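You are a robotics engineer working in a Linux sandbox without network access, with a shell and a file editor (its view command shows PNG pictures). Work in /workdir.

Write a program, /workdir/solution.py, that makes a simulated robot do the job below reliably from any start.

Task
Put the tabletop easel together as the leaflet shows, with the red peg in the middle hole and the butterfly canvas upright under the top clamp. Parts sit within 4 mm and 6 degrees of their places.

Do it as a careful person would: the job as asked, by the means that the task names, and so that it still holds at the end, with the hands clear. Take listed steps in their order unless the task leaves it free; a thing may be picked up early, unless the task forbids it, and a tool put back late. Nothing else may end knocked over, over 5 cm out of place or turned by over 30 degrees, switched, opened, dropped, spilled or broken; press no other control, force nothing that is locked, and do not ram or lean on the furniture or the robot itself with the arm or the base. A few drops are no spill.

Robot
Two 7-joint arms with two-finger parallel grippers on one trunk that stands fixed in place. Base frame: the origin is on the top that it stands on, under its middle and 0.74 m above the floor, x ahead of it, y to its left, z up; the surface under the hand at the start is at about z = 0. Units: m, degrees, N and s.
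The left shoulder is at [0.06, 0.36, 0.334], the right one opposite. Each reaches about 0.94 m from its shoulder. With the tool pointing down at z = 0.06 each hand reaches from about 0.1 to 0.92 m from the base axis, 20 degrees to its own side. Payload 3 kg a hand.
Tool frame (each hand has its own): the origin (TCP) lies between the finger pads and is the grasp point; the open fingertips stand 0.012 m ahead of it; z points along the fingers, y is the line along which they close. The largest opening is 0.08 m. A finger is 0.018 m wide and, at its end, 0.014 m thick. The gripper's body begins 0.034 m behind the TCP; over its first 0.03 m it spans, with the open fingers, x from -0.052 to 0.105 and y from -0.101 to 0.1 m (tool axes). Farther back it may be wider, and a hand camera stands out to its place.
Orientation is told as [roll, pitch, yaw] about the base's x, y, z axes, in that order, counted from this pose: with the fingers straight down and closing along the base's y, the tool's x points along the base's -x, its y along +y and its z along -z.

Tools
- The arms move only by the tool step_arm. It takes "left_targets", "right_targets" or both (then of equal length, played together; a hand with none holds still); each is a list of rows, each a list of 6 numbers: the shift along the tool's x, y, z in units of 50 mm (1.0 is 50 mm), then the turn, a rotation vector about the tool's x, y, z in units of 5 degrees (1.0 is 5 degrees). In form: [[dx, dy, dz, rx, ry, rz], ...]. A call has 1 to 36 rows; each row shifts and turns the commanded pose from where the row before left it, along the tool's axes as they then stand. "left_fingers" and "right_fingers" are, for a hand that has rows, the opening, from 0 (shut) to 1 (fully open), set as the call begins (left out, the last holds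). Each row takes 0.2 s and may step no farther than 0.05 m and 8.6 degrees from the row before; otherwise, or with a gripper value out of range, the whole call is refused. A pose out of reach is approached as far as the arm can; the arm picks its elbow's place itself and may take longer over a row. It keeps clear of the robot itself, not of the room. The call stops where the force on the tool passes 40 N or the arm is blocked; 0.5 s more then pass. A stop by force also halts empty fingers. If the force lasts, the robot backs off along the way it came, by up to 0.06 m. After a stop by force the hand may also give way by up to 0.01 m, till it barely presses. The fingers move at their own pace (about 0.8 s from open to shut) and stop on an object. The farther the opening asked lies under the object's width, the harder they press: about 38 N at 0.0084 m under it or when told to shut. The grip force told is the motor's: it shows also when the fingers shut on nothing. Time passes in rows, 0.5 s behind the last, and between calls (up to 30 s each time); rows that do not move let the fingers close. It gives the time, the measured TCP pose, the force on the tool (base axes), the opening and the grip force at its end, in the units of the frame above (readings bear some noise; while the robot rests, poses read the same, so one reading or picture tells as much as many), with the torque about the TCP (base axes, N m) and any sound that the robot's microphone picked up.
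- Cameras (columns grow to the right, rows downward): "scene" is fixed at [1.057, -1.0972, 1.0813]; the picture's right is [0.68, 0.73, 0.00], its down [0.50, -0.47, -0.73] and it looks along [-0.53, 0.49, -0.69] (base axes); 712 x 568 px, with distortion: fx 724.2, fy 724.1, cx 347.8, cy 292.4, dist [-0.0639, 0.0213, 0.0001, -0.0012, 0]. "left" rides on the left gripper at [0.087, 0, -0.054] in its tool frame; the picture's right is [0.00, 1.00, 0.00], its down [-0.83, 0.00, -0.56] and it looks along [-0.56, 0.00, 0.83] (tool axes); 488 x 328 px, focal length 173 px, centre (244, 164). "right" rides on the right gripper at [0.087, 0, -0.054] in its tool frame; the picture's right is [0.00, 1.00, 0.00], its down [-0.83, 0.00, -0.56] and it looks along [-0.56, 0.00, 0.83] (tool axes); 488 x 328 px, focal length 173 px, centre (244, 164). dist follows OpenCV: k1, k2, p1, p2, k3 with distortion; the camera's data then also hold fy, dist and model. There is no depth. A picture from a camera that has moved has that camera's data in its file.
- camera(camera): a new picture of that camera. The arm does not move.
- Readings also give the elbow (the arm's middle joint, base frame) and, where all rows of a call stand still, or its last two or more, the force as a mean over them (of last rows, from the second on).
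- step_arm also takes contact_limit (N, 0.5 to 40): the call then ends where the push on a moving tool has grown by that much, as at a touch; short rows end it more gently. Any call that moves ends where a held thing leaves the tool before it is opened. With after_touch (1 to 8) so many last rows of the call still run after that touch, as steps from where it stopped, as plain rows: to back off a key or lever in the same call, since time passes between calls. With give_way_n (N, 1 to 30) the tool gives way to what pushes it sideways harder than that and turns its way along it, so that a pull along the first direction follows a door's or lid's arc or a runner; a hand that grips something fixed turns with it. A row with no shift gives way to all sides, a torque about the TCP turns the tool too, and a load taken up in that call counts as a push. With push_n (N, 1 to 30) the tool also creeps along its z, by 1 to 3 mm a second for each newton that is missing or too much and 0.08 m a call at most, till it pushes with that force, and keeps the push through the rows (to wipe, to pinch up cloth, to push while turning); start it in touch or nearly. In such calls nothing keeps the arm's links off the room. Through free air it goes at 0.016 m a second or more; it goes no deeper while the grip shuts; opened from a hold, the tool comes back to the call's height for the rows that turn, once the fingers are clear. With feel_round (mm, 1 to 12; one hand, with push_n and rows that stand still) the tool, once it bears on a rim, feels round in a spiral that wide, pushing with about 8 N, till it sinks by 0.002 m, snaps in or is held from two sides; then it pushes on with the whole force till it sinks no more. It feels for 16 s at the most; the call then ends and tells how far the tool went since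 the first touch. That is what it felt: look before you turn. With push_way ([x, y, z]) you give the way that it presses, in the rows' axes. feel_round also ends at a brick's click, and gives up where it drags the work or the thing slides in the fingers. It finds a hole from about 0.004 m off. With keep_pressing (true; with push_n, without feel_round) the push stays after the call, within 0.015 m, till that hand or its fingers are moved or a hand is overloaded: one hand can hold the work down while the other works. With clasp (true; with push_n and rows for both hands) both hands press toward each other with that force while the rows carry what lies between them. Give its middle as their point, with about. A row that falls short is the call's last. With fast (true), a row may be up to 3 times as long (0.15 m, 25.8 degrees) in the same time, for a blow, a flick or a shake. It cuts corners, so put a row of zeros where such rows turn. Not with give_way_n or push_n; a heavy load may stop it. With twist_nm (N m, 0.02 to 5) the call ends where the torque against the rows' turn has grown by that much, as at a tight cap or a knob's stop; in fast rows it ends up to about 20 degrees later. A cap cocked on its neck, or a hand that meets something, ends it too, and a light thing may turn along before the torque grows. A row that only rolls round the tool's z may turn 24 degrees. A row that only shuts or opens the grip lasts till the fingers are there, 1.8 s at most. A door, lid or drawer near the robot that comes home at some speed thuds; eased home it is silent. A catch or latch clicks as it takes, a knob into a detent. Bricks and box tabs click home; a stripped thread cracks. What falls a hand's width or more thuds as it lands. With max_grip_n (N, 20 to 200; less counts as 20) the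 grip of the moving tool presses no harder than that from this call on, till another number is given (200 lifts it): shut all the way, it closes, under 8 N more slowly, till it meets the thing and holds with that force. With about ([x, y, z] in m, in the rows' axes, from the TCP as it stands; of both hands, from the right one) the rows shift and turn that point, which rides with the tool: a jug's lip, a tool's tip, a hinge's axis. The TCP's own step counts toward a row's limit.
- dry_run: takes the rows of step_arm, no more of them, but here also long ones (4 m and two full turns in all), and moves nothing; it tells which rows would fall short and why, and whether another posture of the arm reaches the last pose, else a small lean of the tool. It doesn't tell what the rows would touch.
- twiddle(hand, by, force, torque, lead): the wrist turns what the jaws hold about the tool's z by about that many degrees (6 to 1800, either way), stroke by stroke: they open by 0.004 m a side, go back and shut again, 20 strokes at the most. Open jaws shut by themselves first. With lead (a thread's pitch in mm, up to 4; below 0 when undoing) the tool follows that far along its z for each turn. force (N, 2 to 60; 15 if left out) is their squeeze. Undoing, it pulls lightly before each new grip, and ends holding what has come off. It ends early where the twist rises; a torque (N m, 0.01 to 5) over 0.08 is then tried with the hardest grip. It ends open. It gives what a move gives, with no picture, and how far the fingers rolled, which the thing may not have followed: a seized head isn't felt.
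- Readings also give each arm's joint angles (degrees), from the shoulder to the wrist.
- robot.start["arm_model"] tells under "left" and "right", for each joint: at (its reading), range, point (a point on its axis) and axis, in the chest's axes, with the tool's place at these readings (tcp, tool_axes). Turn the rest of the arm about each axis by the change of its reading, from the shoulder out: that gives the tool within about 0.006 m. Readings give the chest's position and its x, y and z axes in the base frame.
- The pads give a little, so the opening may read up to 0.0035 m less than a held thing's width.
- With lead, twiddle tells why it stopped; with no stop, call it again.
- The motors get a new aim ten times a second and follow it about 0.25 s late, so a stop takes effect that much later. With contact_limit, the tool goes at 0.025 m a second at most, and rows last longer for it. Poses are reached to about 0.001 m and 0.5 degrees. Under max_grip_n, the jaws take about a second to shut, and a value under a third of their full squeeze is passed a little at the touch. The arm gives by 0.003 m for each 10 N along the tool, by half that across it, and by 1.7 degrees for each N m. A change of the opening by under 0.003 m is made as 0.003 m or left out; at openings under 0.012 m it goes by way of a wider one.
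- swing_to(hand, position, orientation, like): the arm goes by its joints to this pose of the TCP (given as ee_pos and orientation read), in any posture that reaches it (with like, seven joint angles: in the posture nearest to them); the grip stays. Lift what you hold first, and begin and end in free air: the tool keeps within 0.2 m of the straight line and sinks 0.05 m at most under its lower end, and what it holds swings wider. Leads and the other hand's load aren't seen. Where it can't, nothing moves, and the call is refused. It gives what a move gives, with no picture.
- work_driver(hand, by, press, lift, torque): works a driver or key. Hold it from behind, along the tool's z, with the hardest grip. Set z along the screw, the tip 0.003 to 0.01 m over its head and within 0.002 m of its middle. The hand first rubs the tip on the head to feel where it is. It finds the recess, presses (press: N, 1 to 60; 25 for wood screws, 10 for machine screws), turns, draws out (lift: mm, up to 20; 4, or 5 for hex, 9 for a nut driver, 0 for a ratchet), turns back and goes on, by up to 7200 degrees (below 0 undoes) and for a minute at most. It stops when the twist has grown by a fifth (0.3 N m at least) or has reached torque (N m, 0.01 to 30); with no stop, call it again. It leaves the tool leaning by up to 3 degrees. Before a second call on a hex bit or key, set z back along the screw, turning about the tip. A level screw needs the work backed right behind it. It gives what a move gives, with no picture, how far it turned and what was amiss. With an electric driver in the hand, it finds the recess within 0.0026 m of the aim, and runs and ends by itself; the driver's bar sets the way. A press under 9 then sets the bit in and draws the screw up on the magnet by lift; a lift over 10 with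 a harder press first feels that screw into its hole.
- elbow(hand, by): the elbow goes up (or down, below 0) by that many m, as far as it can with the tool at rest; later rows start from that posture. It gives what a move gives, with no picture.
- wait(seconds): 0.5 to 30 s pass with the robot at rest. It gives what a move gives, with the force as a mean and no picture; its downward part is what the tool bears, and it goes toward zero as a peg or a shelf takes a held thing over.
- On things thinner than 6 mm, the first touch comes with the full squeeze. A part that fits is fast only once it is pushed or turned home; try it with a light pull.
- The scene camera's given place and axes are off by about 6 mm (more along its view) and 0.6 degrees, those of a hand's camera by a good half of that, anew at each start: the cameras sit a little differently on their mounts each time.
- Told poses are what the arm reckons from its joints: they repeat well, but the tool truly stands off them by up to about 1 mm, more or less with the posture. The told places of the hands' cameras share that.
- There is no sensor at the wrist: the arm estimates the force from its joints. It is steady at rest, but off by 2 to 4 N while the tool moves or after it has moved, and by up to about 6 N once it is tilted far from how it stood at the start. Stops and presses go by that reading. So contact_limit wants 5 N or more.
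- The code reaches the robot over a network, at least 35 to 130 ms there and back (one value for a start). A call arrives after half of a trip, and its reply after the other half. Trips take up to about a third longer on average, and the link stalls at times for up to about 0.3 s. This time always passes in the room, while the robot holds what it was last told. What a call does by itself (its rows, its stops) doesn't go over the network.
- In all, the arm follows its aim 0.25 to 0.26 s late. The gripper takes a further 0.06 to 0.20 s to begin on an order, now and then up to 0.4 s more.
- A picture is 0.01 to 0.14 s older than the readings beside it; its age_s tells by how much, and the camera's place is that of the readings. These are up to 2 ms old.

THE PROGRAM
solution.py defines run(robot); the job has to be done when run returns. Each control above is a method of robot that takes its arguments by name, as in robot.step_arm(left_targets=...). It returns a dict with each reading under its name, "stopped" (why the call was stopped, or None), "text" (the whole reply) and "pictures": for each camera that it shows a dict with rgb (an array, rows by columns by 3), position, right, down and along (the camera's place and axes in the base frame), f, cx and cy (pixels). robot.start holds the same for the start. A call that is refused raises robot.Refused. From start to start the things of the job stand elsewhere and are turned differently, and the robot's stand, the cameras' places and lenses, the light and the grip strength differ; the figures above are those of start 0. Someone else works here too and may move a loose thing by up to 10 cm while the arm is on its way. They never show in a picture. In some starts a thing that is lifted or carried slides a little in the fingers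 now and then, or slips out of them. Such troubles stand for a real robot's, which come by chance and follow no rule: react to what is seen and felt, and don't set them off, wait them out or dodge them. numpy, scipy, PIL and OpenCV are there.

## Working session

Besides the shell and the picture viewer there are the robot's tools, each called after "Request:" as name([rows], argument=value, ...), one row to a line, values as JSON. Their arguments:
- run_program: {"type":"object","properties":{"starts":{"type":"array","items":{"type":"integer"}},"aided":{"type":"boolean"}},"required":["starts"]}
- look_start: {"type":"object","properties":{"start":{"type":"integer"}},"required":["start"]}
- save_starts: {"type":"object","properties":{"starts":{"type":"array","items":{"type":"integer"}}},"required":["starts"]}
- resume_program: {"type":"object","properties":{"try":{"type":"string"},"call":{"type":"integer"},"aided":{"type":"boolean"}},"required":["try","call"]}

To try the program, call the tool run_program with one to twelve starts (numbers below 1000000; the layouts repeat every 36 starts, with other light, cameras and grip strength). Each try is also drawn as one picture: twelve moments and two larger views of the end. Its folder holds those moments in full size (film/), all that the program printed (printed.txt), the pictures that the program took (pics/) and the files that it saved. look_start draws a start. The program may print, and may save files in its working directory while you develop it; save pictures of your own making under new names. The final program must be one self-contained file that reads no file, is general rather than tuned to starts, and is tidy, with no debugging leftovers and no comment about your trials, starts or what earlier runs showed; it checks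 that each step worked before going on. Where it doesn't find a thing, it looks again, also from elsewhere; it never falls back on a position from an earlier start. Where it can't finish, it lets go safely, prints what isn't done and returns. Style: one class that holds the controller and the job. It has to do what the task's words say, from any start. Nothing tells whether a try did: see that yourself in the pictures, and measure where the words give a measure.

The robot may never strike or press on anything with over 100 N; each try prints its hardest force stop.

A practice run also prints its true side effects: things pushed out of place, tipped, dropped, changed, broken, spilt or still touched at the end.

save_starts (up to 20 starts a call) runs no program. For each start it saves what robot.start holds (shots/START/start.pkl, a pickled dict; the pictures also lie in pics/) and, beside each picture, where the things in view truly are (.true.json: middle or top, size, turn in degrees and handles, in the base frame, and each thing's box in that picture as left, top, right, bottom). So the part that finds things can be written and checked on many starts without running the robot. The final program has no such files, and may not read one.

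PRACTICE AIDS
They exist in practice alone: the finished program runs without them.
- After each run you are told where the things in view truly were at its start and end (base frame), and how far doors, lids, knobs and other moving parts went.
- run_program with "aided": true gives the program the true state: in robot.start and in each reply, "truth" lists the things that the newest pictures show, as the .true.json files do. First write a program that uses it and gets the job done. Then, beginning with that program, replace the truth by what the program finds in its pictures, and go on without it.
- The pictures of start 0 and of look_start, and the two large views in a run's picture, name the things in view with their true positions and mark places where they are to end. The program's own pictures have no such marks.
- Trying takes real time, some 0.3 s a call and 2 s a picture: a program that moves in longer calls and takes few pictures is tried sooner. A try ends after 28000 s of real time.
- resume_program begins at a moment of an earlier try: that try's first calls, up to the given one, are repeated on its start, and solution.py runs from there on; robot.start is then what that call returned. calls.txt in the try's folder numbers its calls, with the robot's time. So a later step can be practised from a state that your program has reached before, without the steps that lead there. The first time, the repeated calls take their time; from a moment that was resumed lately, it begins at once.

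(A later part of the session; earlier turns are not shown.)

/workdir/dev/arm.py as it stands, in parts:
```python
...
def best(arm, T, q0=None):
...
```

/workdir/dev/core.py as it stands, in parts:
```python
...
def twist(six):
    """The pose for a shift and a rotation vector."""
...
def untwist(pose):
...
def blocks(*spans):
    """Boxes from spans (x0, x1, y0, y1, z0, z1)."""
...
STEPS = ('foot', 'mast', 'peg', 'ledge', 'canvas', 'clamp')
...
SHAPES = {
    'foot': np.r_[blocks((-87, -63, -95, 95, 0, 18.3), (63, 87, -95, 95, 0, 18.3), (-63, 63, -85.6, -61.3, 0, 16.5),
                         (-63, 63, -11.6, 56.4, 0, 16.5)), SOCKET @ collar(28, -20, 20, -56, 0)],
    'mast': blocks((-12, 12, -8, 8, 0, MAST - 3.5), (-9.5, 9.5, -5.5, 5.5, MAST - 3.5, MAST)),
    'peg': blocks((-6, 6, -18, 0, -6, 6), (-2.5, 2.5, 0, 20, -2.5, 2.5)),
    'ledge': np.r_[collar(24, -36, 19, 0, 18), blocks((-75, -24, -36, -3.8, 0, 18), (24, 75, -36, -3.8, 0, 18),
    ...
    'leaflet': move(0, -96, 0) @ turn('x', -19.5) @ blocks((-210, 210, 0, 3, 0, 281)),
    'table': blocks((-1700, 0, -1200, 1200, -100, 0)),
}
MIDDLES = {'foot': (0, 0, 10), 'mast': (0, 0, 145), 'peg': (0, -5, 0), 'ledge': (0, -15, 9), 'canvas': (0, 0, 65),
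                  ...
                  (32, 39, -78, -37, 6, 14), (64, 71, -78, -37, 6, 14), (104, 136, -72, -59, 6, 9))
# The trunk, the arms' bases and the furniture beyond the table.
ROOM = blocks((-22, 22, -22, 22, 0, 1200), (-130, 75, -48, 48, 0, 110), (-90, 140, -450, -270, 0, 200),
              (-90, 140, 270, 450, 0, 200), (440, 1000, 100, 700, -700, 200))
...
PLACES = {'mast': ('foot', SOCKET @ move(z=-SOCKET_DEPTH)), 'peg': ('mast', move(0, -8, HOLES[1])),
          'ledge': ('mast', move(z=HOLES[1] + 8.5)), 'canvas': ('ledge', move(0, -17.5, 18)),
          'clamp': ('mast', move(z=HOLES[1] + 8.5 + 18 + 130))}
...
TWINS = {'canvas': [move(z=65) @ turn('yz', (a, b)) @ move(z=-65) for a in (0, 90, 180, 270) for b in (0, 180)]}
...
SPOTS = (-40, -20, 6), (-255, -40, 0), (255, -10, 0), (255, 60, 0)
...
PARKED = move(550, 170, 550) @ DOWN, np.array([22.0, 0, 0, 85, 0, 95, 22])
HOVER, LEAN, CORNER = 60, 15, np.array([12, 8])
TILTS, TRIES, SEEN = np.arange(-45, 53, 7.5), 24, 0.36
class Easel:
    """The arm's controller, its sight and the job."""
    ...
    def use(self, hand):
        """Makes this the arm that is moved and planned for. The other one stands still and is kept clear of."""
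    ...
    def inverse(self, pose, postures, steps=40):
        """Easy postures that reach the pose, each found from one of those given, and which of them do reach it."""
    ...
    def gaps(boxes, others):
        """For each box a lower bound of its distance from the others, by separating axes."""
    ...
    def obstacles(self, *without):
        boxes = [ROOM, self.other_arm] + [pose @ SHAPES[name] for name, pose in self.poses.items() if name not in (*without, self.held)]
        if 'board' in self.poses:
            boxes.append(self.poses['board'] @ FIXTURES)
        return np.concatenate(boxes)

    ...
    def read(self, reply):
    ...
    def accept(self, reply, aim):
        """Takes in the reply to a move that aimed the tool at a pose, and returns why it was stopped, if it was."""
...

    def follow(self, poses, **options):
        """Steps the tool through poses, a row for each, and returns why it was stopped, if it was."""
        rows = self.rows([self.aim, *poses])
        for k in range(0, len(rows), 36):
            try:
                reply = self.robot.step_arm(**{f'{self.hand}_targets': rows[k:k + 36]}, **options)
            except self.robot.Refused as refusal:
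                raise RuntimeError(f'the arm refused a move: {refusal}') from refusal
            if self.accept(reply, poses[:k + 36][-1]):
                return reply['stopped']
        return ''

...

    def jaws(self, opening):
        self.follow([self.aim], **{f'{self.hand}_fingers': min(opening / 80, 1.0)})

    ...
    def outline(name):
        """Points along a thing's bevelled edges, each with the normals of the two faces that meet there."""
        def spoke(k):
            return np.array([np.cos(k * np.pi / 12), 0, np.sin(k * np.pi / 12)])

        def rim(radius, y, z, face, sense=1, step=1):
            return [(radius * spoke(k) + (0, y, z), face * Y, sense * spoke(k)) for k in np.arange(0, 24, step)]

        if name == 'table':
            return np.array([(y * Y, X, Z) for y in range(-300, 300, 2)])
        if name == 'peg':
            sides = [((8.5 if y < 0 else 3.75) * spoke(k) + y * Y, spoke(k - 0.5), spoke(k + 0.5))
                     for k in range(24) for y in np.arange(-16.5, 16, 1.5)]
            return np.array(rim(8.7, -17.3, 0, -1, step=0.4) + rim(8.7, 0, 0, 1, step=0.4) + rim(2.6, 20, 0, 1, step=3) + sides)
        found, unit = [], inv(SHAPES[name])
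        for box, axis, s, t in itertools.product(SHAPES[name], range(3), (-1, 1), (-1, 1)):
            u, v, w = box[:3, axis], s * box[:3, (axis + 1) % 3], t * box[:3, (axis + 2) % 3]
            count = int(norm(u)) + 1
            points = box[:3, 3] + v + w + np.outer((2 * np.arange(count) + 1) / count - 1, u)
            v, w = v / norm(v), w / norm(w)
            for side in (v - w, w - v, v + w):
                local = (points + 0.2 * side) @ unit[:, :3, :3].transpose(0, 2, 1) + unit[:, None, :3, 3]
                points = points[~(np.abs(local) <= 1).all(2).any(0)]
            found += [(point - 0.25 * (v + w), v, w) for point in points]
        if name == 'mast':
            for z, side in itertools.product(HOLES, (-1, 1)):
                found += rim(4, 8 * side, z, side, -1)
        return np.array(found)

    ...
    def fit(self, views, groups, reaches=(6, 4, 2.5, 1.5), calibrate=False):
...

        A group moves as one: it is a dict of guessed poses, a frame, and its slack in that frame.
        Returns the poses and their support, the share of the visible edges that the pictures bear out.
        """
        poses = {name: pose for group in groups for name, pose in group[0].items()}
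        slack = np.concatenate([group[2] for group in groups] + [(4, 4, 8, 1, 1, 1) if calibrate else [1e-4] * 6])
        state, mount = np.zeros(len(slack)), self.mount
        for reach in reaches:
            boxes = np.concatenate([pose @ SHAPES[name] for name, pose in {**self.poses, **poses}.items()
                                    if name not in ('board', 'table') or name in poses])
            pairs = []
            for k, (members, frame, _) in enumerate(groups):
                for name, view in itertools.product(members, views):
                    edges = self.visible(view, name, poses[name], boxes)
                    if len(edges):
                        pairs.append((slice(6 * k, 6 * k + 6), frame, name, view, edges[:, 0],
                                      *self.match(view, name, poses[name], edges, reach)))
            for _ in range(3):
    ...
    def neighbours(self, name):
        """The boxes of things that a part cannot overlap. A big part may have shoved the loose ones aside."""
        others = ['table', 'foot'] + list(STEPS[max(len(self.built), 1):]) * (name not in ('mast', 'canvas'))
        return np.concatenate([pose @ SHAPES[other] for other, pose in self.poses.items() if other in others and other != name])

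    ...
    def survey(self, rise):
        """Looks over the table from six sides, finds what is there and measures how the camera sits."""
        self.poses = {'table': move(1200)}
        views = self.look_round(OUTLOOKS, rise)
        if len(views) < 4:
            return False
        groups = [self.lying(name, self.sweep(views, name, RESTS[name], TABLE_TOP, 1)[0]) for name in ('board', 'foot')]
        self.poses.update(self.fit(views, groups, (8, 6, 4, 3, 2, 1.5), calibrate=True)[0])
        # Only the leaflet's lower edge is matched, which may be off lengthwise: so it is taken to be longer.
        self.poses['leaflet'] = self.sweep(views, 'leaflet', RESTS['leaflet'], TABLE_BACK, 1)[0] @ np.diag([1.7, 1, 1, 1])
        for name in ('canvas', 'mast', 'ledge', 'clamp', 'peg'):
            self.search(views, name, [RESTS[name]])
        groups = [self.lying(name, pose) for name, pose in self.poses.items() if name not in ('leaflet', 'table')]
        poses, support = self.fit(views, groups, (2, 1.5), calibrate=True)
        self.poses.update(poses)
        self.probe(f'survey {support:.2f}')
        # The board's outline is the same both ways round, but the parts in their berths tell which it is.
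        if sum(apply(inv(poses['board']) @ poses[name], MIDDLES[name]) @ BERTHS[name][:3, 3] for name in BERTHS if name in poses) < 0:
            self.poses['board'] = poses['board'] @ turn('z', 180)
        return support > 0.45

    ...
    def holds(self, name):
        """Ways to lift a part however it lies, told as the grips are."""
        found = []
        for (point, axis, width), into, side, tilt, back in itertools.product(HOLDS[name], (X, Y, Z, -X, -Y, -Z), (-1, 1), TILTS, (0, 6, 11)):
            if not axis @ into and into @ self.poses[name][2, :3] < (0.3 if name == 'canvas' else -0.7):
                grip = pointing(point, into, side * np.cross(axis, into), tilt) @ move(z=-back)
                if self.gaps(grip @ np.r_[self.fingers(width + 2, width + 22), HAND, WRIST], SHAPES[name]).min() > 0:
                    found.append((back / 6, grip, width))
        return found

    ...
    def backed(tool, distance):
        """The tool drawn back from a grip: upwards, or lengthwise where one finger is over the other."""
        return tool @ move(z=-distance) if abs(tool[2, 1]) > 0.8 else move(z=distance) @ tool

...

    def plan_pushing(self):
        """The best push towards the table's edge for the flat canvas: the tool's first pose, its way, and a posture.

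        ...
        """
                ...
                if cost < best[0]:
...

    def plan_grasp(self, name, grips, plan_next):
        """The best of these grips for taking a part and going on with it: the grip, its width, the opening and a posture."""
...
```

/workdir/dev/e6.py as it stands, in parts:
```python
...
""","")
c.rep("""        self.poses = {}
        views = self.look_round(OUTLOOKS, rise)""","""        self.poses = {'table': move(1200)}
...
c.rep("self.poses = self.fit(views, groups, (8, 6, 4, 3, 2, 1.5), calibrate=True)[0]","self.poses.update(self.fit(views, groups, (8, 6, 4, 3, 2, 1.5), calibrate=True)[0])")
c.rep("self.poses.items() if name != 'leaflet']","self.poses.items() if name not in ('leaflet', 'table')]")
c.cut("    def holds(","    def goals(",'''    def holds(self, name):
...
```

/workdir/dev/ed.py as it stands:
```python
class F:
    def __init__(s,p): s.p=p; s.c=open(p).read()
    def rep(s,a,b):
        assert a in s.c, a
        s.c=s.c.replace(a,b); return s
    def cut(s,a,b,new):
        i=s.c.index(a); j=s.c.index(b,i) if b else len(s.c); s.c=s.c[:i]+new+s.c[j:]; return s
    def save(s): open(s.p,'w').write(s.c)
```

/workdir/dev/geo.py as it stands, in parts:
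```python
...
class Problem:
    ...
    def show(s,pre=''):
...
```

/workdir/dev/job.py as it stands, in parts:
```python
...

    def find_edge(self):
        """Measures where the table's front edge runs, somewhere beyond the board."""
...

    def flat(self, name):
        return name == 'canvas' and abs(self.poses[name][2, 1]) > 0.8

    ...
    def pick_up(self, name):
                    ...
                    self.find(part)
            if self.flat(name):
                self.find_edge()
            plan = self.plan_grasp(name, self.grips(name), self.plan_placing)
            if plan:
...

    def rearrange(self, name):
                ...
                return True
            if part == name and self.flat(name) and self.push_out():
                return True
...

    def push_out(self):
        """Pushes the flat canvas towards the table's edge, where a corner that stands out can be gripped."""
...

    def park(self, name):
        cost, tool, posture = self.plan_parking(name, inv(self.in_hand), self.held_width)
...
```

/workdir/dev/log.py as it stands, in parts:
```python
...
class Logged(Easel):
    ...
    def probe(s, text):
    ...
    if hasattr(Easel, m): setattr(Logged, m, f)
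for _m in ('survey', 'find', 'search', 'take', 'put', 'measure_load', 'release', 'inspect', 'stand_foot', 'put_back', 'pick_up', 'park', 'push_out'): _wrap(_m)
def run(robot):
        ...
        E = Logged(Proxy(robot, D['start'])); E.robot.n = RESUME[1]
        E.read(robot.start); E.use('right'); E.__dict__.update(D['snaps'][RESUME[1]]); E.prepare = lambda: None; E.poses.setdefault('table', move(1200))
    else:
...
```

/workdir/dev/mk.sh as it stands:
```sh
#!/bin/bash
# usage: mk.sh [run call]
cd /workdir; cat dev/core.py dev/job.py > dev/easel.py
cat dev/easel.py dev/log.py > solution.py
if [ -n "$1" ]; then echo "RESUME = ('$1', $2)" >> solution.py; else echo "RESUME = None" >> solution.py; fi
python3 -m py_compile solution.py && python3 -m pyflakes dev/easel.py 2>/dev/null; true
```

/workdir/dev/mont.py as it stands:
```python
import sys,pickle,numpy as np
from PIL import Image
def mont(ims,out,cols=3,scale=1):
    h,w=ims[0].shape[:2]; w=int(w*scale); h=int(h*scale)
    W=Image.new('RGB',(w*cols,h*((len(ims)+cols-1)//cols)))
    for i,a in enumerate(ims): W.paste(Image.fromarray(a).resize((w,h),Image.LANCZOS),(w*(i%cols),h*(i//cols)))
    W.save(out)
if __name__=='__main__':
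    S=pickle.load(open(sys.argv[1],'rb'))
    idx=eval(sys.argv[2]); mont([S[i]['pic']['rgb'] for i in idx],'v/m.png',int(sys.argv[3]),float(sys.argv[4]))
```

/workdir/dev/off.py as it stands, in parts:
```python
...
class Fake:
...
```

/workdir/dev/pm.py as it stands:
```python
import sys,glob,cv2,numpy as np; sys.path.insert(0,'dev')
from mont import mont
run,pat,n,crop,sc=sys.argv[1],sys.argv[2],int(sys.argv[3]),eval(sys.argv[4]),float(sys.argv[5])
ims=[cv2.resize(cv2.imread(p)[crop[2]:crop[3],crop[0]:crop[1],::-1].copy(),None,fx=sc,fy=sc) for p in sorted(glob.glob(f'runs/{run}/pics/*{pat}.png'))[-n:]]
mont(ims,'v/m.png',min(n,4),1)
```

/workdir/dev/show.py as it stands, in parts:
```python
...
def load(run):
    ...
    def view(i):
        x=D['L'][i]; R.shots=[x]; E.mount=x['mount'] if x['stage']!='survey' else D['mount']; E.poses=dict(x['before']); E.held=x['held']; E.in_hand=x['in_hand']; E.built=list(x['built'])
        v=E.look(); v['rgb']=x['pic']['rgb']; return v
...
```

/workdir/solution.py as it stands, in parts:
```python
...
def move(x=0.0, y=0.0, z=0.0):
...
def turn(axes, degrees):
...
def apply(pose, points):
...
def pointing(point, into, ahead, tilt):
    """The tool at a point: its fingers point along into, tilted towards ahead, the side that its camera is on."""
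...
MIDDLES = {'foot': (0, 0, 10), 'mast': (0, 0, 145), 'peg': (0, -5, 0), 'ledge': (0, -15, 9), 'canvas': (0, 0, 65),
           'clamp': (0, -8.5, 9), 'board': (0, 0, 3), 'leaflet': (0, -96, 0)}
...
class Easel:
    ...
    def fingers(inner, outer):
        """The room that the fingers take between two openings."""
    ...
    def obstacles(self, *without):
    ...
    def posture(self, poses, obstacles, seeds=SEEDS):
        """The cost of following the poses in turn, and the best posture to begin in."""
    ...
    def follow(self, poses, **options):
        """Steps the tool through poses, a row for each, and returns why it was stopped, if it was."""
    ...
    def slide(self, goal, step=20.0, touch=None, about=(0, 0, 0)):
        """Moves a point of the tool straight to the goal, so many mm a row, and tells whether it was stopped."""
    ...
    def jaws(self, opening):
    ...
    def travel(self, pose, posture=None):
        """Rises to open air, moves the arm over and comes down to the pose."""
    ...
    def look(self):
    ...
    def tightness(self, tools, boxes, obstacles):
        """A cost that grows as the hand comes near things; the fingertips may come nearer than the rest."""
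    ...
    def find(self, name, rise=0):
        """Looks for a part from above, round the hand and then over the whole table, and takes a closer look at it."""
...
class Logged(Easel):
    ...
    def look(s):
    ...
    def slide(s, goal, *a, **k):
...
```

Request:
resume_program(try="034_start77", call=146, aided=true)

```text
start 77: the program ran to its end; ended at 377 s after 44 calls; force stops 0; side effects: none; picture: runs/039_start77/film.png
truly, at the start (base frame, m): easel foot middle [0.241, -0.554, 0.035], turned -130.0 degrees; easel mast middle [0.238, -0.21, 0.021], turned -177.0 degrees; ledge peg middle [0.301, -0.087, 0.015], turned 93.0 degrees; canvas ledge middle [0.326, -0.309, 0.019], turned -74.0 degrees; butterfly canvas middle [0.17, -0.153, 0.071], turned 93.0 degrees; top clamp middle [0.358, -0.158, 0.015], turned -149.0 degrees; easel parts board middle [0.253, -0.209, 0.01], turned 93.0 degrees
truly, at the end (base frame, m): easel foot middle [0.294, -0.69, 0.035], turned -170.0 degrees; easel mast middle [0.303, -0.741, 0.169], turned -170.0 degrees; canvas ledge middle [0.3, -0.725, 0.135], turned -170.0 degrees; butterfly canvas middle [0.221, -0.549, 0.019], turned -174.0 degrees; top clamp middle [0.358, -0.158, 0.015], turned -149.0 degrees; easel parts board middle [0.253, -0.209, 0.01], turned 93.0 degrees; easel leaflet middle [-0.039, -0.742, 0.133], turned 93.0 degrees
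[ 218.8 -601.   110.5] [-0.1, 0.4, -0.1] [([0.294, -0.69, 0.035], -170.0, 0), ([0.218, -0.598, 0.026], -162.0, 76)]

[ 219.4 -598.4   49.5] [0.5, 0.7, 5.1] [([0.294, -0.69, 0.035], -170.0, 0), ([0.219, -0.598, 0.026], -162.0, 76)]

[ 233.7 -562.6   42.5] [-0.4, 0.4, 0.3] [([0.294, -0.69, 0.035], -170.0, 0), ([0.221, -0.582, 0.023], -166.0, 77)]

[ 247.2 -526.7   36.7] [-1.4, -2.1, 3.2] [([0.294, -0.69, 0.035], -170.0, 0), ([0.223, -0.566, 0.021], -171.0, 79)]

[ 260.5 -489.7   33.2] [-1.1, -1.5, 2.7] [([0.294, -0.69, 0.035], -170.0, 0), ([0.228, -0.545, 0.019], -174.0, 81)]
Stopped: end. Not in place: canvas, clamp.
built 4 cpu 17
```

```bash
cd /workdir && cat > dev/x2.py <<'E'

def xbuild(s, name):
  def tr():
    s.look(); print(s.tool[:3, 3], s.reply['right_wrist_force'], [(t['centre'], t['yaw'], t.get('tilt')) for t in s.L[-1]['truth'] if 'butter' in t['name']])
  for way in ((20, 100), (80, 20)):
    s.find('canvas'); s.stage = 'drag'
    m = apply(s.poses['canvas'], MIDDLES['canvas']); obs = s.obstacles('canvas'); best = (np.inf,)
    for heading, tilt in itertools.product(range(0, 360, 30), (0, -15, 15)):
        T = pointing(m + 22 * Z, -Z, turn('z', heading)[:3, 0], tilt); P = [move(z=60) @ T, T, move(*way) @ T]
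        c = s.tightness(P, s.fingers(0, 0), obs) + abs(tilt) / 15
        if c < best[0]:
            st, q = s.posture(P, obs); best = min(best, (c + st, T, q), key=lambda o: o[0])
    _, T, q = best
    s.jaws(0); s.travel(move(z=60) @ T, q); s.slide(move(z=3) @ T, 4, touch=7)
    s.follow([s.aim] * 6, push_n=6); tr()
    for k in range(2):
        a = s.aim; s.follow([move(*np.multiply(way, j / 60)) @ a for j in range(1, 31)], push_n=6); s.aim = s.tool; tr()
    s.slide(move(z=60) @ s.aim)
  raise LookupError('end')
Logged.build = xbuild
E
dev/mk.sh 034_start77 146; cat dev/x2.py >> solution.py
```

```text
(no output)
```

Request:
resume_program(try="034_start77", call=146, aided=true)

```text
start 77: the program ran to its end; ended at 447 s after 76 calls; force stops 1, the hardest at 40 N; side effects: none; picture: runs/040_start77/film.png
truly, at the start (base frame, m): easel foot middle [0.241, -0.554, 0.035], turned -130.0 degrees; easel mast middle [0.238, -0.21, 0.021], turned -177.0 degrees; ledge peg middle [0.301, -0.087, 0.015], turned 93.0 degrees; canvas ledge middle [0.326, -0.309, 0.019], turned -74.0 degrees; butterfly canvas middle [0.17, -0.153, 0.071], turned 93.0 degrees; top clamp middle [0.358, -0.158, 0.015], turned -149.0 degrees; easel parts board middle [0.253, -0.209, 0.01], turned 93.0 degrees
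truly, at the end (base frame, m): easel foot middle [0.294, -0.69, 0.035], turned -170.0 degrees; easel mast middle [0.303, -0.741, 0.169], turned -170.0 degrees; canvas ledge middle [0.3, -0.725, 0.135], turned -170.0 degrees; butterfly canvas middle [0.281, -0.507, 0.009], turned -165.0 degrees; top clamp middle [0.358, -0.158, 0.015], turned -149.0 degrees; easel parts board middle [0.253, -0.209, 0.01], turned 93.0 degrees; easel leaflet middle [-0.039, -0.742, 0.133], turned 93.0 degrees
[ 218.5 -597.9   49.1] [-1.5, 4.2, 4.5] [([0.218, -0.598, 0.026], -162.0, 76)]
[ 229.7 -551.6   42.2] [-0.9, -2.9, 7.4] [([0.229, -0.553, 0.02], -164.0, 80)]
[ 241.2 -505.2   31.2] [-1.3, -3.8, 8.6] [([0.237, -0.517, 0.008], -165.0, 90)]
An outlook is left out: a pose is out of reach.
[ 237.5 -517.    29.3] [2.4, -0.6, 11.7] [([0.237, -0.517, 0.008], -165.0, 90)]
[ 275.8 -508.1   29.3] [-2.2, -0.2, 6.7] [([0.27, -0.509, 0.008], -165.0, 90)]
[ 286.8 -505.6   29.4] [0.6, -1.2, 0.7] [([0.281, -0.507, 0.008], -165.0, 90)]
Stopped: end. Not in place: canvas, clamp.
built 4 cpu 33
```

```bash
cd /workdir && grep -E "drag" runs/040_start77/notes.txt | sed -E 's/ +/ /g' | cut -c1-250 | tail -6; python3 - <<'E'
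import pickle
D=pickle.load(open('/workdir/runs/040_start77/log.pkl','rb'))
for x in D['L'][-3:]: r=x['read']; print(r['right_joint angles'],r['right_orientation'],r['right_elbow'],r['stopped'],r['text'][-330:] if r['stopped'] else '')
E
python3 dev/pm.py 040_start77 right 3 "(0,488,0,328)" 0.85
```

```text
[186 drag] slide err [ 7.9 0.1 27.8 -0. 0. -0. ] F [0.3, -0.1, 1.0] w 0.0 q [ 29 14 -50 164 165 5 -123] 
[207 drag] route None [2.48, 0.0] [[280, -517, 137], [340, -510, 139], [323, -548, 123], [316, -539, 122], [237, -517, 91]] 0.6
[213 drag] slide err [-0. 0.1 0. 0. -0. 0.1] F [0.7, 0.8, 1.0] w 0.0 q [ -33 17 -23 159 -128 -9 -107] 
[218 drag] STOP row 10 : the force on the tool passed its limit at 40 N (the readings are from after th [0.6, -1.2, 0.7] w 0.0 0.2 at [ 287. -506. 29.] t 442.7
[220 drag] slide err [-0.5 0.1 -0.1 0.1 0.1 0.1] F [0.3, 0.3, -0.3] w 0.0 q [ 14 17 -57 151 -142 -24 -78] 
[222 drag] slide err [0.1 0.1 0.2 0. 0. 0. ] F [2.4, -0.5, -0.8] w 14.1 q [ 46 12 -86 149 -157 -32 -60] 
[-38.6, 17.8, -18.4, 158.6, -127.7, -7.1, -108.1] [0.0, 0.1, 179.9] [0.178, -0.4869, 0.6111] None 
[-20.7, 20.9, -27.7, 154.7, -124.0, -11.6, -102.2] [0.0, 0.0, 179.9] [0.2159, -0.4599, 0.603] None 
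[-15.9, 22.1, -30.1, 153.2, -123.7, -13.1, -99.7] [0.0, 0.0, 180.0] [0.2272, -0.451, 0.6001] stopped in row 10 (right hand): the force on the tool passed its limit at 40 N (the readings are from after the stop); the commanded pose is now the measured one ool's z of: [240.0, -150.0]
chest position: [-0.0, -0.0001, 0.3341]
chest axes: [[1.0, 0.0, 0.0], [0.0, 1.0, 0.0], [0.0, 0.0, 1.0]]
stops so far: 1, the hardest at 40 N
stopped in row 10 (right hand): the force on the tool passed its limit at 40 N (the readings are from after the stop); the commanded pose is now the measured one
```

View /workdir/v/m.png

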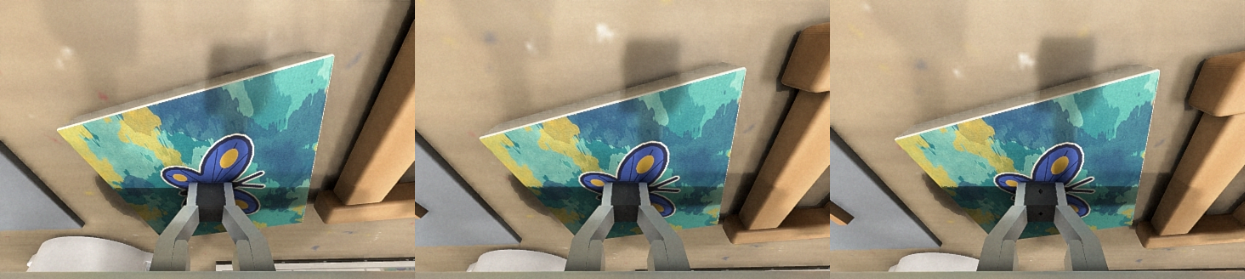

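```bash
cd /workdir && cat > /tmp/e.py <<'E'
import sys; sys.path.insert(0,'dev')
from ed import F
f=F('dev/core.py')
f.cut("    def plan_pushing(self):","    def plan_grasp(",'''    def best_reach(self, options, obstacles):
        """Of options for the shut hand, each a list of tool poses, the cheapest: its cost, its poses and a posture."""
        rated = [(self.tightness(tools, self.fingers(0, 0), obstacles) + self.random.uniform(0, 0.5), tools) for tools in options]
        best = (np.inf, None, None)
        for cost, tools in sorted(rated, key=lambda option: option[0])[:16]:
            if cost + 1 < best[0]:
                strain, posture = self.posture(tools, obstacles)
                best = min(best, (cost + strain, tools, posture), key=lambda option: option[0])
        return best

    @staticmethod
    def clasps(side):
        """Ways to set one corner of the shut fingertips on the flat canvas's side, in the frame of the hinge."""
        for (camera, lean), yaw, roll in itertools.product(((1, 12), (1, 22), (-1, 35)), (-30, -12, 12, 30), (-14, 0, 14)):
            grip = turn('xy', (roll, yaw)) @ pointing((0, 0, 0), -Y, camera * side * X, -camera * lean)
            corners = apply(grip, [(x, y, 12) for x in (-9, 9) for y in (-14, 14)])
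            corner = corners[np.argmin(side * corners[:, 0])]
            height = corner[1] - corners[:, 1].min()
            if height < 11:
                yield move(65 * side, max(height - 6.5, 0)) @ move(*-corner) @ grip

    def hinge_path(self, hinge):
        """The poses of the hinge between two fingertips: at the canvas, lifted level, over a free spot and down there."""
        level = twist(np.r_[0, 0, 0, np.degrees(np.cross(hinge[:3, 0], hinge[:3, 0] * (1, 1, 0)))]) @ move(*-hinge[:3, 3]) @ hinge
        upright = turn('z', np.degrees(np.arctan2(hinge[1, 0], hinge[0, 0]))) @ move(z=4) @ SHAPES['canvas']
        spots = [apply(self.poses['board'], spot) for spot in SPOTS]
        spot = next((spot for spot in spots if self.gaps(move(*spot) @ upright, self.obstacles('canvas')).min() > 3), spots[0])
        return [hinge, move(*hinge[:2, 3], HINGE + 45) @ level, *[move(*spot + (HINGE + rise) * Z) @ level for rise in (40, -3)]]

    def plan_clasping(self):
        """The best way to take the flat canvas between both hands: the hinge's path, and each hand's grip and posture."""
        best, obstacles = (np.inf,), self.obstacles('canvas')[len(self.other_arm):]
        for twin, right in itertools.product(TWINS['canvas'], (-1, 1)):
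            hinge = self.poses['canvas'] @ twin @ move(z=HINGE)
            if hinge[2, 1] < 0 or right * hinge[1, 0] > 0.5:
                continue
            path, hands, limbs = self.hinge_path(hinge), {}, []
            total = 1 - twin[2, 2] + self.random.uniform(0, 2)
            for hand, side in (('left', -right), ('right', right)):
                self.use(hand)
                frames = [move(z=HOVER) @ hinge @ move(x=10 * side), hinge @ move(x=10 * side), *path]
                cost, tools, posture = self.best_reach([frames @ grip for grip in self.clasps(side)], obstacles)
                total += cost
                if total >= best[0]:
                    break
                hands[hand] = side, inv(hinge) @ tools[2], posture
                postures = itertools.accumulate(tools, lambda last, tool: self.inverse(tool, last, 20)[0], initial=posture[None])
                limbs.append([self.limbs(posture) for posture, in postures])
            else:
                if min(self.gaps(*pair).min() for pair in zip(*limbs)) > 5:
                    best = total, path, hands
        self.use('right')
        return best[1:]

''')
f.rep("boxes = [ROOM, self.other_arm] + [pose","boxes = [self.other_arm, ROOM] + [pose")
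f.rep("HOVER, LEAN, CORNER = 60, 15, np.array([12, 8])","HOVER, HINGE, LEAN, CORNER = 60, 120, 15, np.array([12, 8])")
f.save()
E
python3 /tmp/e.py; dev/mk.sh; cat > dev/t55.py <<'E'
from show import *
from multiprocessing import Pool
D=pickle.load(open('runs/034_start78/log.pkl','rb')); ALL=pickle.load(open('dev/all36.pkl','rb'))
def job(a):
    lay,x,y=a
    E=Easel(Fake(D['start'])); E.reply=D['L'][-1]['read']; E.use('right')
    P=dict(ALL[lay]); bx=P['board'][0,3]; P['foot']=move(bx+40,-690)@turn('z',-170); P['table']=move(1200)
    for n in STEPS[1:4]: P[n]=P[PLACES[n][0]]@PLACES[n][1]
    E.poses=P; E.built=list(STEPS[:4]); out=''; t=time.process_time()
    for yaw in (0,30,60):
        for z in range(0,40,2):
            P['canvas']=move(bx+x,y,8.6+z)@turn('z',yaw)@turn('x',90)@move(z=-65)
            if E.gaps(P['canvas']@SHAPES['canvas'],E.obstacles('canvas')).min()>0: break
        else: out+='x'; continue
        out+='.' if not E.plan_clasping() else 'O'
    return out,time.process_time()-t
if __name__=='__main__':
  XS=(-140,-70,0,70,140); YS=(60,-100,-250,-400,-460,-510,-560)
  for lay in map(int,sys.argv[1:]):
    print(lay,ALL[lay]['board'][:2,3],XS)
    r=Pool(2).map(job,[(lay,x,y) for y in YS for x in XS])
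    for i,y in enumerate(YS): print(y,*[a for a,_ in r[5*i:5*i+5]])
    print(np.mean([t for _,t in r])/3)
E
OMP_NUM_THREADS=1 timeout 570 python3 dev/t55.py 44 36
```

```text
44 [ 239.7 -235.3] (-140, -70, 0, 70, 140)
60 xxx ... ... .O. xOx
-100 xxx .O. OO. OOO OOO
-250 xxx xxx OO. OOO OOO
-400 xxx xxx OO. OO. OO.
-460 xxx xxx OO. OO. OOO
-510 xxx x.x .O. .O. OO.
-560 .xx ... ... .O. ...
0.6455622900571427
36 [ 326.1 -222. ] (-140, -70, 0, 70, 140)
60 O.. O.. OOO xxx xxx
-100 OO. OOO OOO OOO OOO
-250 xxx OOO OOO OOO OO.
-400 xxx OO. OOO OO. O.O
-460 xxx OO. OOO OOO OO.
-510 xxx .O. .O. ... O.O
-560 xxx ... .OO ... ...
1.1765186770666667
```

```bash
cd /workdir && cat > /tmp/t.py <<'E'
import sys; sys.path.insert(0,'dev')
from t55 import *
def job2(a):
    lay,x,y=a
    E=Easel(Fake(D['start'])); E.reply=D['L'][-1]['read']; E.use('right')
    P=dict(ALL[lay]); bx=P['board'][0,3]; P['foot']=move(bx+40,-690)@turn('z',-170); P['table']=move(1200)
    for n in STEPS[1:4]: P[n]=P[PLACES[n][0]]@PLACES[n][1]
    E.poses=P; E.built=list(STEPS[:4]); out=''
    hp=E.hinge_path
    for mode in (0,1):
      E.hinge_path=hp if mode==0 else (lambda h: hp(h)[:2])
      for yaw in range(0,90,15):
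        for z in range(0,40,2):
            P['canvas']=move(bx+x,y,8.6+z)@turn('z',yaw)@turn('x',90)@move(z=-65)
            if E.gaps(P['canvas']@SHAPES['canvas'],E.obstacles('canvas')).min()>0: break
        else: out+='x'; continue
        out+='.' if not E.plan_clasping() else 'O'
      out+='/'
    return out
if __name__=='__main__':
  XS=(20,70,120); YS=(-250,-470,-505)
  for lay in (44,39,36):
    print(lay,ALL[lay]['board'][:2,3],XS)
    r=Pool(2).map(job2,[(lay,x,y) for y in YS for x in XS])
    for i,y in enumerate(YS): print(y,*r[3*i:3*i+3])
E
OMP_NUM_THREADS=1 timeout 570 python3 /tmp/t.py
```

```text
44 [ 239.7 -235.3] (20, 70, 120)
-250 OOOOOO/OOOOOO/ OOOOOO/OOOOOO/ OOOOOO/OOOOOO/
-470 OOO..O/OOOOOO/ OOOO.O/OOOOOO/ OOOOOO/OOOOOO/
-505 ..O.../..O.../ ..OO.O/..OOOO/ OOOO.O/OOOOOO/
39 [ 278.5 -179.6] (20, 70, 120)
-250 .OOOOO/OOOOOO/ OOOOOO/OOOOOO/ OOOOOO/OOOOOO/
-470 .OOOO./OO..OO/ .OO.../OOOOOO/ .OOO../OOOOOO/
-505 ..O.../O...OO/ .OO.OO/.OOOOO/ ..OO../OOOOOO/
36 [ 326.1 -222. ] (20, 70, 120)
-250 OOOOOO/OOOOOO/ OOOOOO/OOOOOO/ OOOOOO/OOOOOO/
-470 OOO..O/OOOOOO/ OOOOOO/OOOOOO/ OOOO.O/OOOOOO/
-505 .....O/O..OOO/ .O...O/.O.OOO/ ..OOO./..OOOO/
```

```bash
cd /workdir && cat > /tmp/e.py <<'E'
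import sys; sys.path.insert(0,'dev')
from ed import F
f=F('dev/core.py')
f.rep("    'table': blocks((-1700, 0, -1200, 1200, -100, 0)),\n","")
f.rep("# The trunk, the arms' bases and the furniture beyond the table.\n","TABLE = blocks((-500, 1200, -1200, 1200, -100, 0))\n# The trunk, the arms' bases and the furniture beyond the table.\n")
f.rep('''        if name == 'table':
            return np.array([(y * Y, X, Z) for y in range(-300, 300, 2)])
''','')
f.rep("boxes = [self.other_arm, ROOM] + [pose","boxes = [self.other_arm, TABLE, ROOM] + [pose")
f.rep('''{**self.poses, **poses}.items()
                                    if name not in ('board', 'table') or name in poses])''','''{**self.poses, **poses}.items()
                                    if name != 'board' or name in poses])''')
f.rep('''['table', 'foot'] + list(''','''['foot'] + list(''')
f.rep("return np.concatenate([pose @ SHAPES[other] for other, pose in self.poses.items() if other in others and other != name])","return np.concatenate([TABLE] + [self.poses[other] @ SHAPES[other] for other in others if other in self.poses.keys() - {name}])")
f.rep("self.poses = {'table': move(1200)}","self.poses = {}")
f.rep("if name not in ('leaflet', 'table')]","if name != 'leaflet']")
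f.rep("< (0.3 if name == 'canvas' else -0.7):","< -0.55:")
f.rep("abs(tool[2, 1]) > 0.8 else","abs(tool[2, 1]) > 0.25 else")
f.cut("    def best_reach(","    @staticmethod\n    def clasps",'''    def best_reach(self, options, opening, obstacles):
        """The best of some options, each a cost and the tool poses to go through: its whole cost, its poses and a posture."""
        rated = [(cost + self.tightness(tools, self.fingers(opening, opening), obstacles), tools) for cost, tools in options]
        best = (np.inf, None, None)
        for cost, tools in sorted(rated, key=lambda option: option[0]):
            if cost + 0.5 < best[0]:
                strain, posture = self.posture(tools, obstacles)
                best = min(best, (cost + strain, tools, posture), key=lambda option: option[0])
        return best

''')
f.rep("yield move(65 * side, max(height - 6.5, 0)) @ move(*-corner) @ grip","yield height / 10, move(65 * side, max(height - 6.5, 0)) @ move(*-corner) @ grip")
f.rep("self.best_reach([frames @ grip for grip in self.clasps(side)], obstacles)","self.best_reach([(cost, frames @ grip) for cost, grip in self.clasps(side)], 0, obstacles)")
f.rep("    def plan_grasp(",'''    def plan_dragging(self):
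        """A way to drag the flat canvas towards where both hands reach it well: the tool's poses and a posture."""
        canvas, obstacles = self.poses['canvas'], self.obstacles('canvas')
        middle, ways = apply(canvas, MIDDLES['canvas']), []
        for x, y, yaw in self.random.uniform((-60, -150, -45), (150, 150, 45), (600, 3)):
            shifts = np.array([move(*middle) @ twist((x * k, y * k, 0, 0, 0, yaw * k)) @ move(*-middle) for k in np.linspace(0, 1, 7)])
            gaps = self.gaps(move(z=6) @ shifts @ canvas @ SHAPES['canvas'], obstacles)[:, 0]
            heading = np.degrees(np.arctan2(canvas[1, 0], canvas[0, 0])) + yaw
            dropped = move(*middle[:2] + (x, y), 12) @ turn('xz', (90, heading)) @ move(z=-65) @ SHAPES['canvas']
            if gaps.min() > min(gaps[0], 5) - 2 and self.gaps(dropped, obstacles).min() > 3:
                off = middle[:2] + (x, y) - (self.poses['board'][0, 3] + 85, -300)
                ways.append((norm(off) / 15 + abs((heading + 15) % 90 - 45) / 10, shifts[::3]))
        presses = [pointing(middle + 24 * Z, -Z, turn('z', heading)[:3, 0], tilt) for heading in range(0, 360, 30) for tilt in (-28, 0, 28)]
        for _, shifts in sorted(ways, key=lambda way: way[0])[:24:4]:
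            cost, tools, posture = self.best_reach([(0, [move(z=HOVER) @ press, *shifts @ press]) for press in presses], 70, obstacles)
            if cost < np.inf:
                return tools, posture
        return ()

    def plan_grasp(''')
f.save()
f=F('dev/job.py')
f.cut("    def find_edge(self):","    def flat(","")
f.rep('''            if self.flat(name):
                self.find_edge()
''','')
f.rep("if part == name and self.flat(name) and self.push_out():","if part == name and self.flat(name) and (self.stand_up() or self.drag()):")
f.cut("    def push_out(self):","    def park(",'''    def drag(self):
        """Drags the flat canvas some way under two fingertips, and tells whether there was a way to try it."""
        plan = self.plan_dragging()
        if not plan:
            return False
        (above, start, *_, end), posture = plan
        self.jaws(70)
        self.travel(above, posture)
        self.slide(start, 4, touch=7)
        way = self.line(self.aim, self.aim @ inv(start) @ end, 1.7, 1)
        self.follow([self.aim] * 6 + way, push_n=6)
        self.slide(move(z=HOVER) @ self.tool)
        self.find('canvas')
        return True

    def stand_up(self):
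        """Takes the flat canvas between both hands and stands it on its edge, and tells whether there was a way to try it."""
        plan = self.plan_clasping()
        if not plan:
            return False
        path, hands = plan
        try:
            for hand, (side, grip, posture) in reversed(hands.items()):
                self.use(hand)
                self.jaws(0)
                self.travel(move(z=HOVER) @ path[0] @ move(x=10 * side) @ grip, posture)
            for hand, (side, grip, _) in hands.items():
                self.use(hand)
                beside = path[0] @ move(x=10 * side) @ grip
                if self.slide(beside, 4, touch=7) and self.tool[2, 3] > beside[2, 3] + 3:
                    raise RuntimeError('the fingers met something beside the canvas')
                self.slide(path[0] @ move(x=1.5 * side) @ grip, 2)
            self.clasp(path, hands)
        finally:
            for hand, (side, *_) in hands.items():
                self.use(hand)
                self.slide(move(*12 * side * path[1][:3, 0]) @ self.aim, 4)
            self.use('left')
            with contextlib.suppress(RuntimeError):
                self.travel(*PARKED)
            self.use('right')
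        self.find('canvas')
        return True

    def clasp(self, path, hands):
        """Carries the canvas along the hinge's path. Rocking the hands against each other lets it swing down upright."""
        start, lifted, over, down = path
        steps = [(frame, 0) for frame in [start] * 9 + self.line(start, lifted, 5) + self.line(lifted, over, 8)]
        steps += [(over, min(11, (80 - k) / 3) * np.sin(k * np.pi / 8)) for k in range(80)]
        steps += [(frame, 0) for frame in self.line(over, down, 3)]
        rows = {f'{hand}_targets': self.rows([frame @ turn('x', side * angle) @ move(*-grip[:3, 3]) @ grip for frame, angle in steps])
                for hand, (side, grip, _) in hands.items()}
        span = norm(hands['left'][1][:3, 3] - hands['right'][1][:3, 3])
        for k in range(0, len(steps) - 1, 10):
            stopped = self.step(**{key: value[k:k + 10] for key, value in rows.items()}, clasp=True, push_n=4,
                                about=(inv(hands['right'][1])[:3, 3] / 1000).tolist())['stopped']
            gap = 1000 * norm(np.subtract(self.reply['left_ee_pos'], self.reply['right_ee_pos']))
            self.probe(f'clasp {gap - span:.1f} {self.reply["left_wrist_force"]} {self.reply["right_wrist_force"]}')
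            if stopped or abs(gap - span) > 10:
                raise RuntimeError('the canvas was lost between the hands')

''')
f.save()
f=F('dev/core.py')
f.cut("    def follow(self, poses","    def jaws(",'''    @staticmethod
    def line(start, end, step, angle=6):
        """Poses on the straight way from one to another, the last included, at most a step and an angle apart."""
        way = untwist(inv(start) @ end)
        count = int(max(norm(way[:3]) / step, norm(way[3:]) / angle)) + 1
        return [start @ twist(way * (k + 1) / count) for k in range(count)]

    def step(self, **arguments):
        try:
            self.read(self.robot.step_arm(**arguments))
        except self.robot.Refused as refusal:
            raise RuntimeError(f'the arm refused a move: {refusal}') from refusal
        return self.reply

    def follow(self, poses, **options):
        """Steps the tool through poses, a row for each, and returns why it was stopped, if it was."""
        rows = self.rows([self.aim, *poses])
        for k in range(0, len(rows), 36):
            if self.accept(self.step(**{f'{self.hand}_targets': rows[k:k + 36]}, **options), poses[:k + 36][-1]):
                return self.reply['stopped']
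        return ''

    def slide(self, goal, step=20.0, touch=None, about=(0, 0, 0)):
        """Moves a point of the tool straight to the goal, so many mm a row, and tells whether it was stopped."""
        start, way = self.aim @ move(*about), untwist(inv(self.aim @ move(*about)) @ goal @ move(*about))
        count = int(max(norm(goal[:3, 3] - self.aim[:3, 3]) / step, norm(way[3:]) / 6)) + 1
        poses = [start @ twist(way * (k + 1) / count) @ inv(move(*about)) for k in range(count)]
        stopped = self.follow(poses, **({'contact_limit': touch} if touch else {}))
        if "row's line" in stopped:
            share = apply(inv(start) @ self.tool, about) @ way[:3] / (way[:3] @ way[:3] + 1e-6)
            self.aim = start @ twist(way * share) @ inv(move(*about))
        return bool(stopped)

''').save()
F('dev/log.py').rep("E.poses.setdefault('table', move(1200))","E.poses.pop('table', None)").rep("'park', 'push_out')","'park', 'stand_up', 'drag')").save()
F('dev/show.py').rep("E.poses=dict(x['before']);","x['before'].pop('table',None); E.poses=dict(x['before']);").save()
E
python3 /tmp/e.py; dev/mk.sh 034_start77 146
```

```text
(no output)
```

Request:
resume_program(try="034_start77", call=146, aided=true)

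```text
start 77: the program ran to its end; ended at 353 s after 28 calls; force stops 0; side effects: none; picture: runs/041_start77/film.png
truly, at the start (base frame, m): easel foot middle [0.241, -0.554, 0.035], turned -130.0 degrees; easel mast middle [0.238, -0.21, 0.021], turned -177.0 degrees; ledge peg middle [0.301, -0.087, 0.015], turned 93.0 degrees; canvas ledge middle [0.326, -0.309, 0.019], turned -74.0 degrees; butterfly canvas middle [0.17, -0.153, 0.071], turned 93.0 degrees; top clamp middle [0.358, -0.158, 0.015], turned -149.0 degrees; easel parts board middle [0.253, -0.209, 0.01], turned 93.0 degrees
truly, at the end (base frame, m): easel foot middle [0.294, -0.69, 0.035], turned -170.0 degrees; easel mast middle [0.303, -0.741, 0.169], turned -170.0 degrees; ledge peg middle [0.3, -0.721, 0.114], turned -155.0 degrees; canvas ledge middle [0.3, -0.725, 0.135], turned -170.0 degrees; butterfly canvas middle [0.218, -0.598, 0.026], turned -162.0 degrees; top clamp middle [0.358, -0.158, 0.015], turned -149.0 degrees; easel leaflet middle [-0.039, -0.742, 0.133], turned 93.0 degrees; easel parts board middle [0.253, -0.209, 0.01], turned 93.0 degrees
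Stopped: too many indices for array: array is 1-dimensional, but 2 were indexed. Not in place: canvas, clamp.
built 4 cpu 17
```

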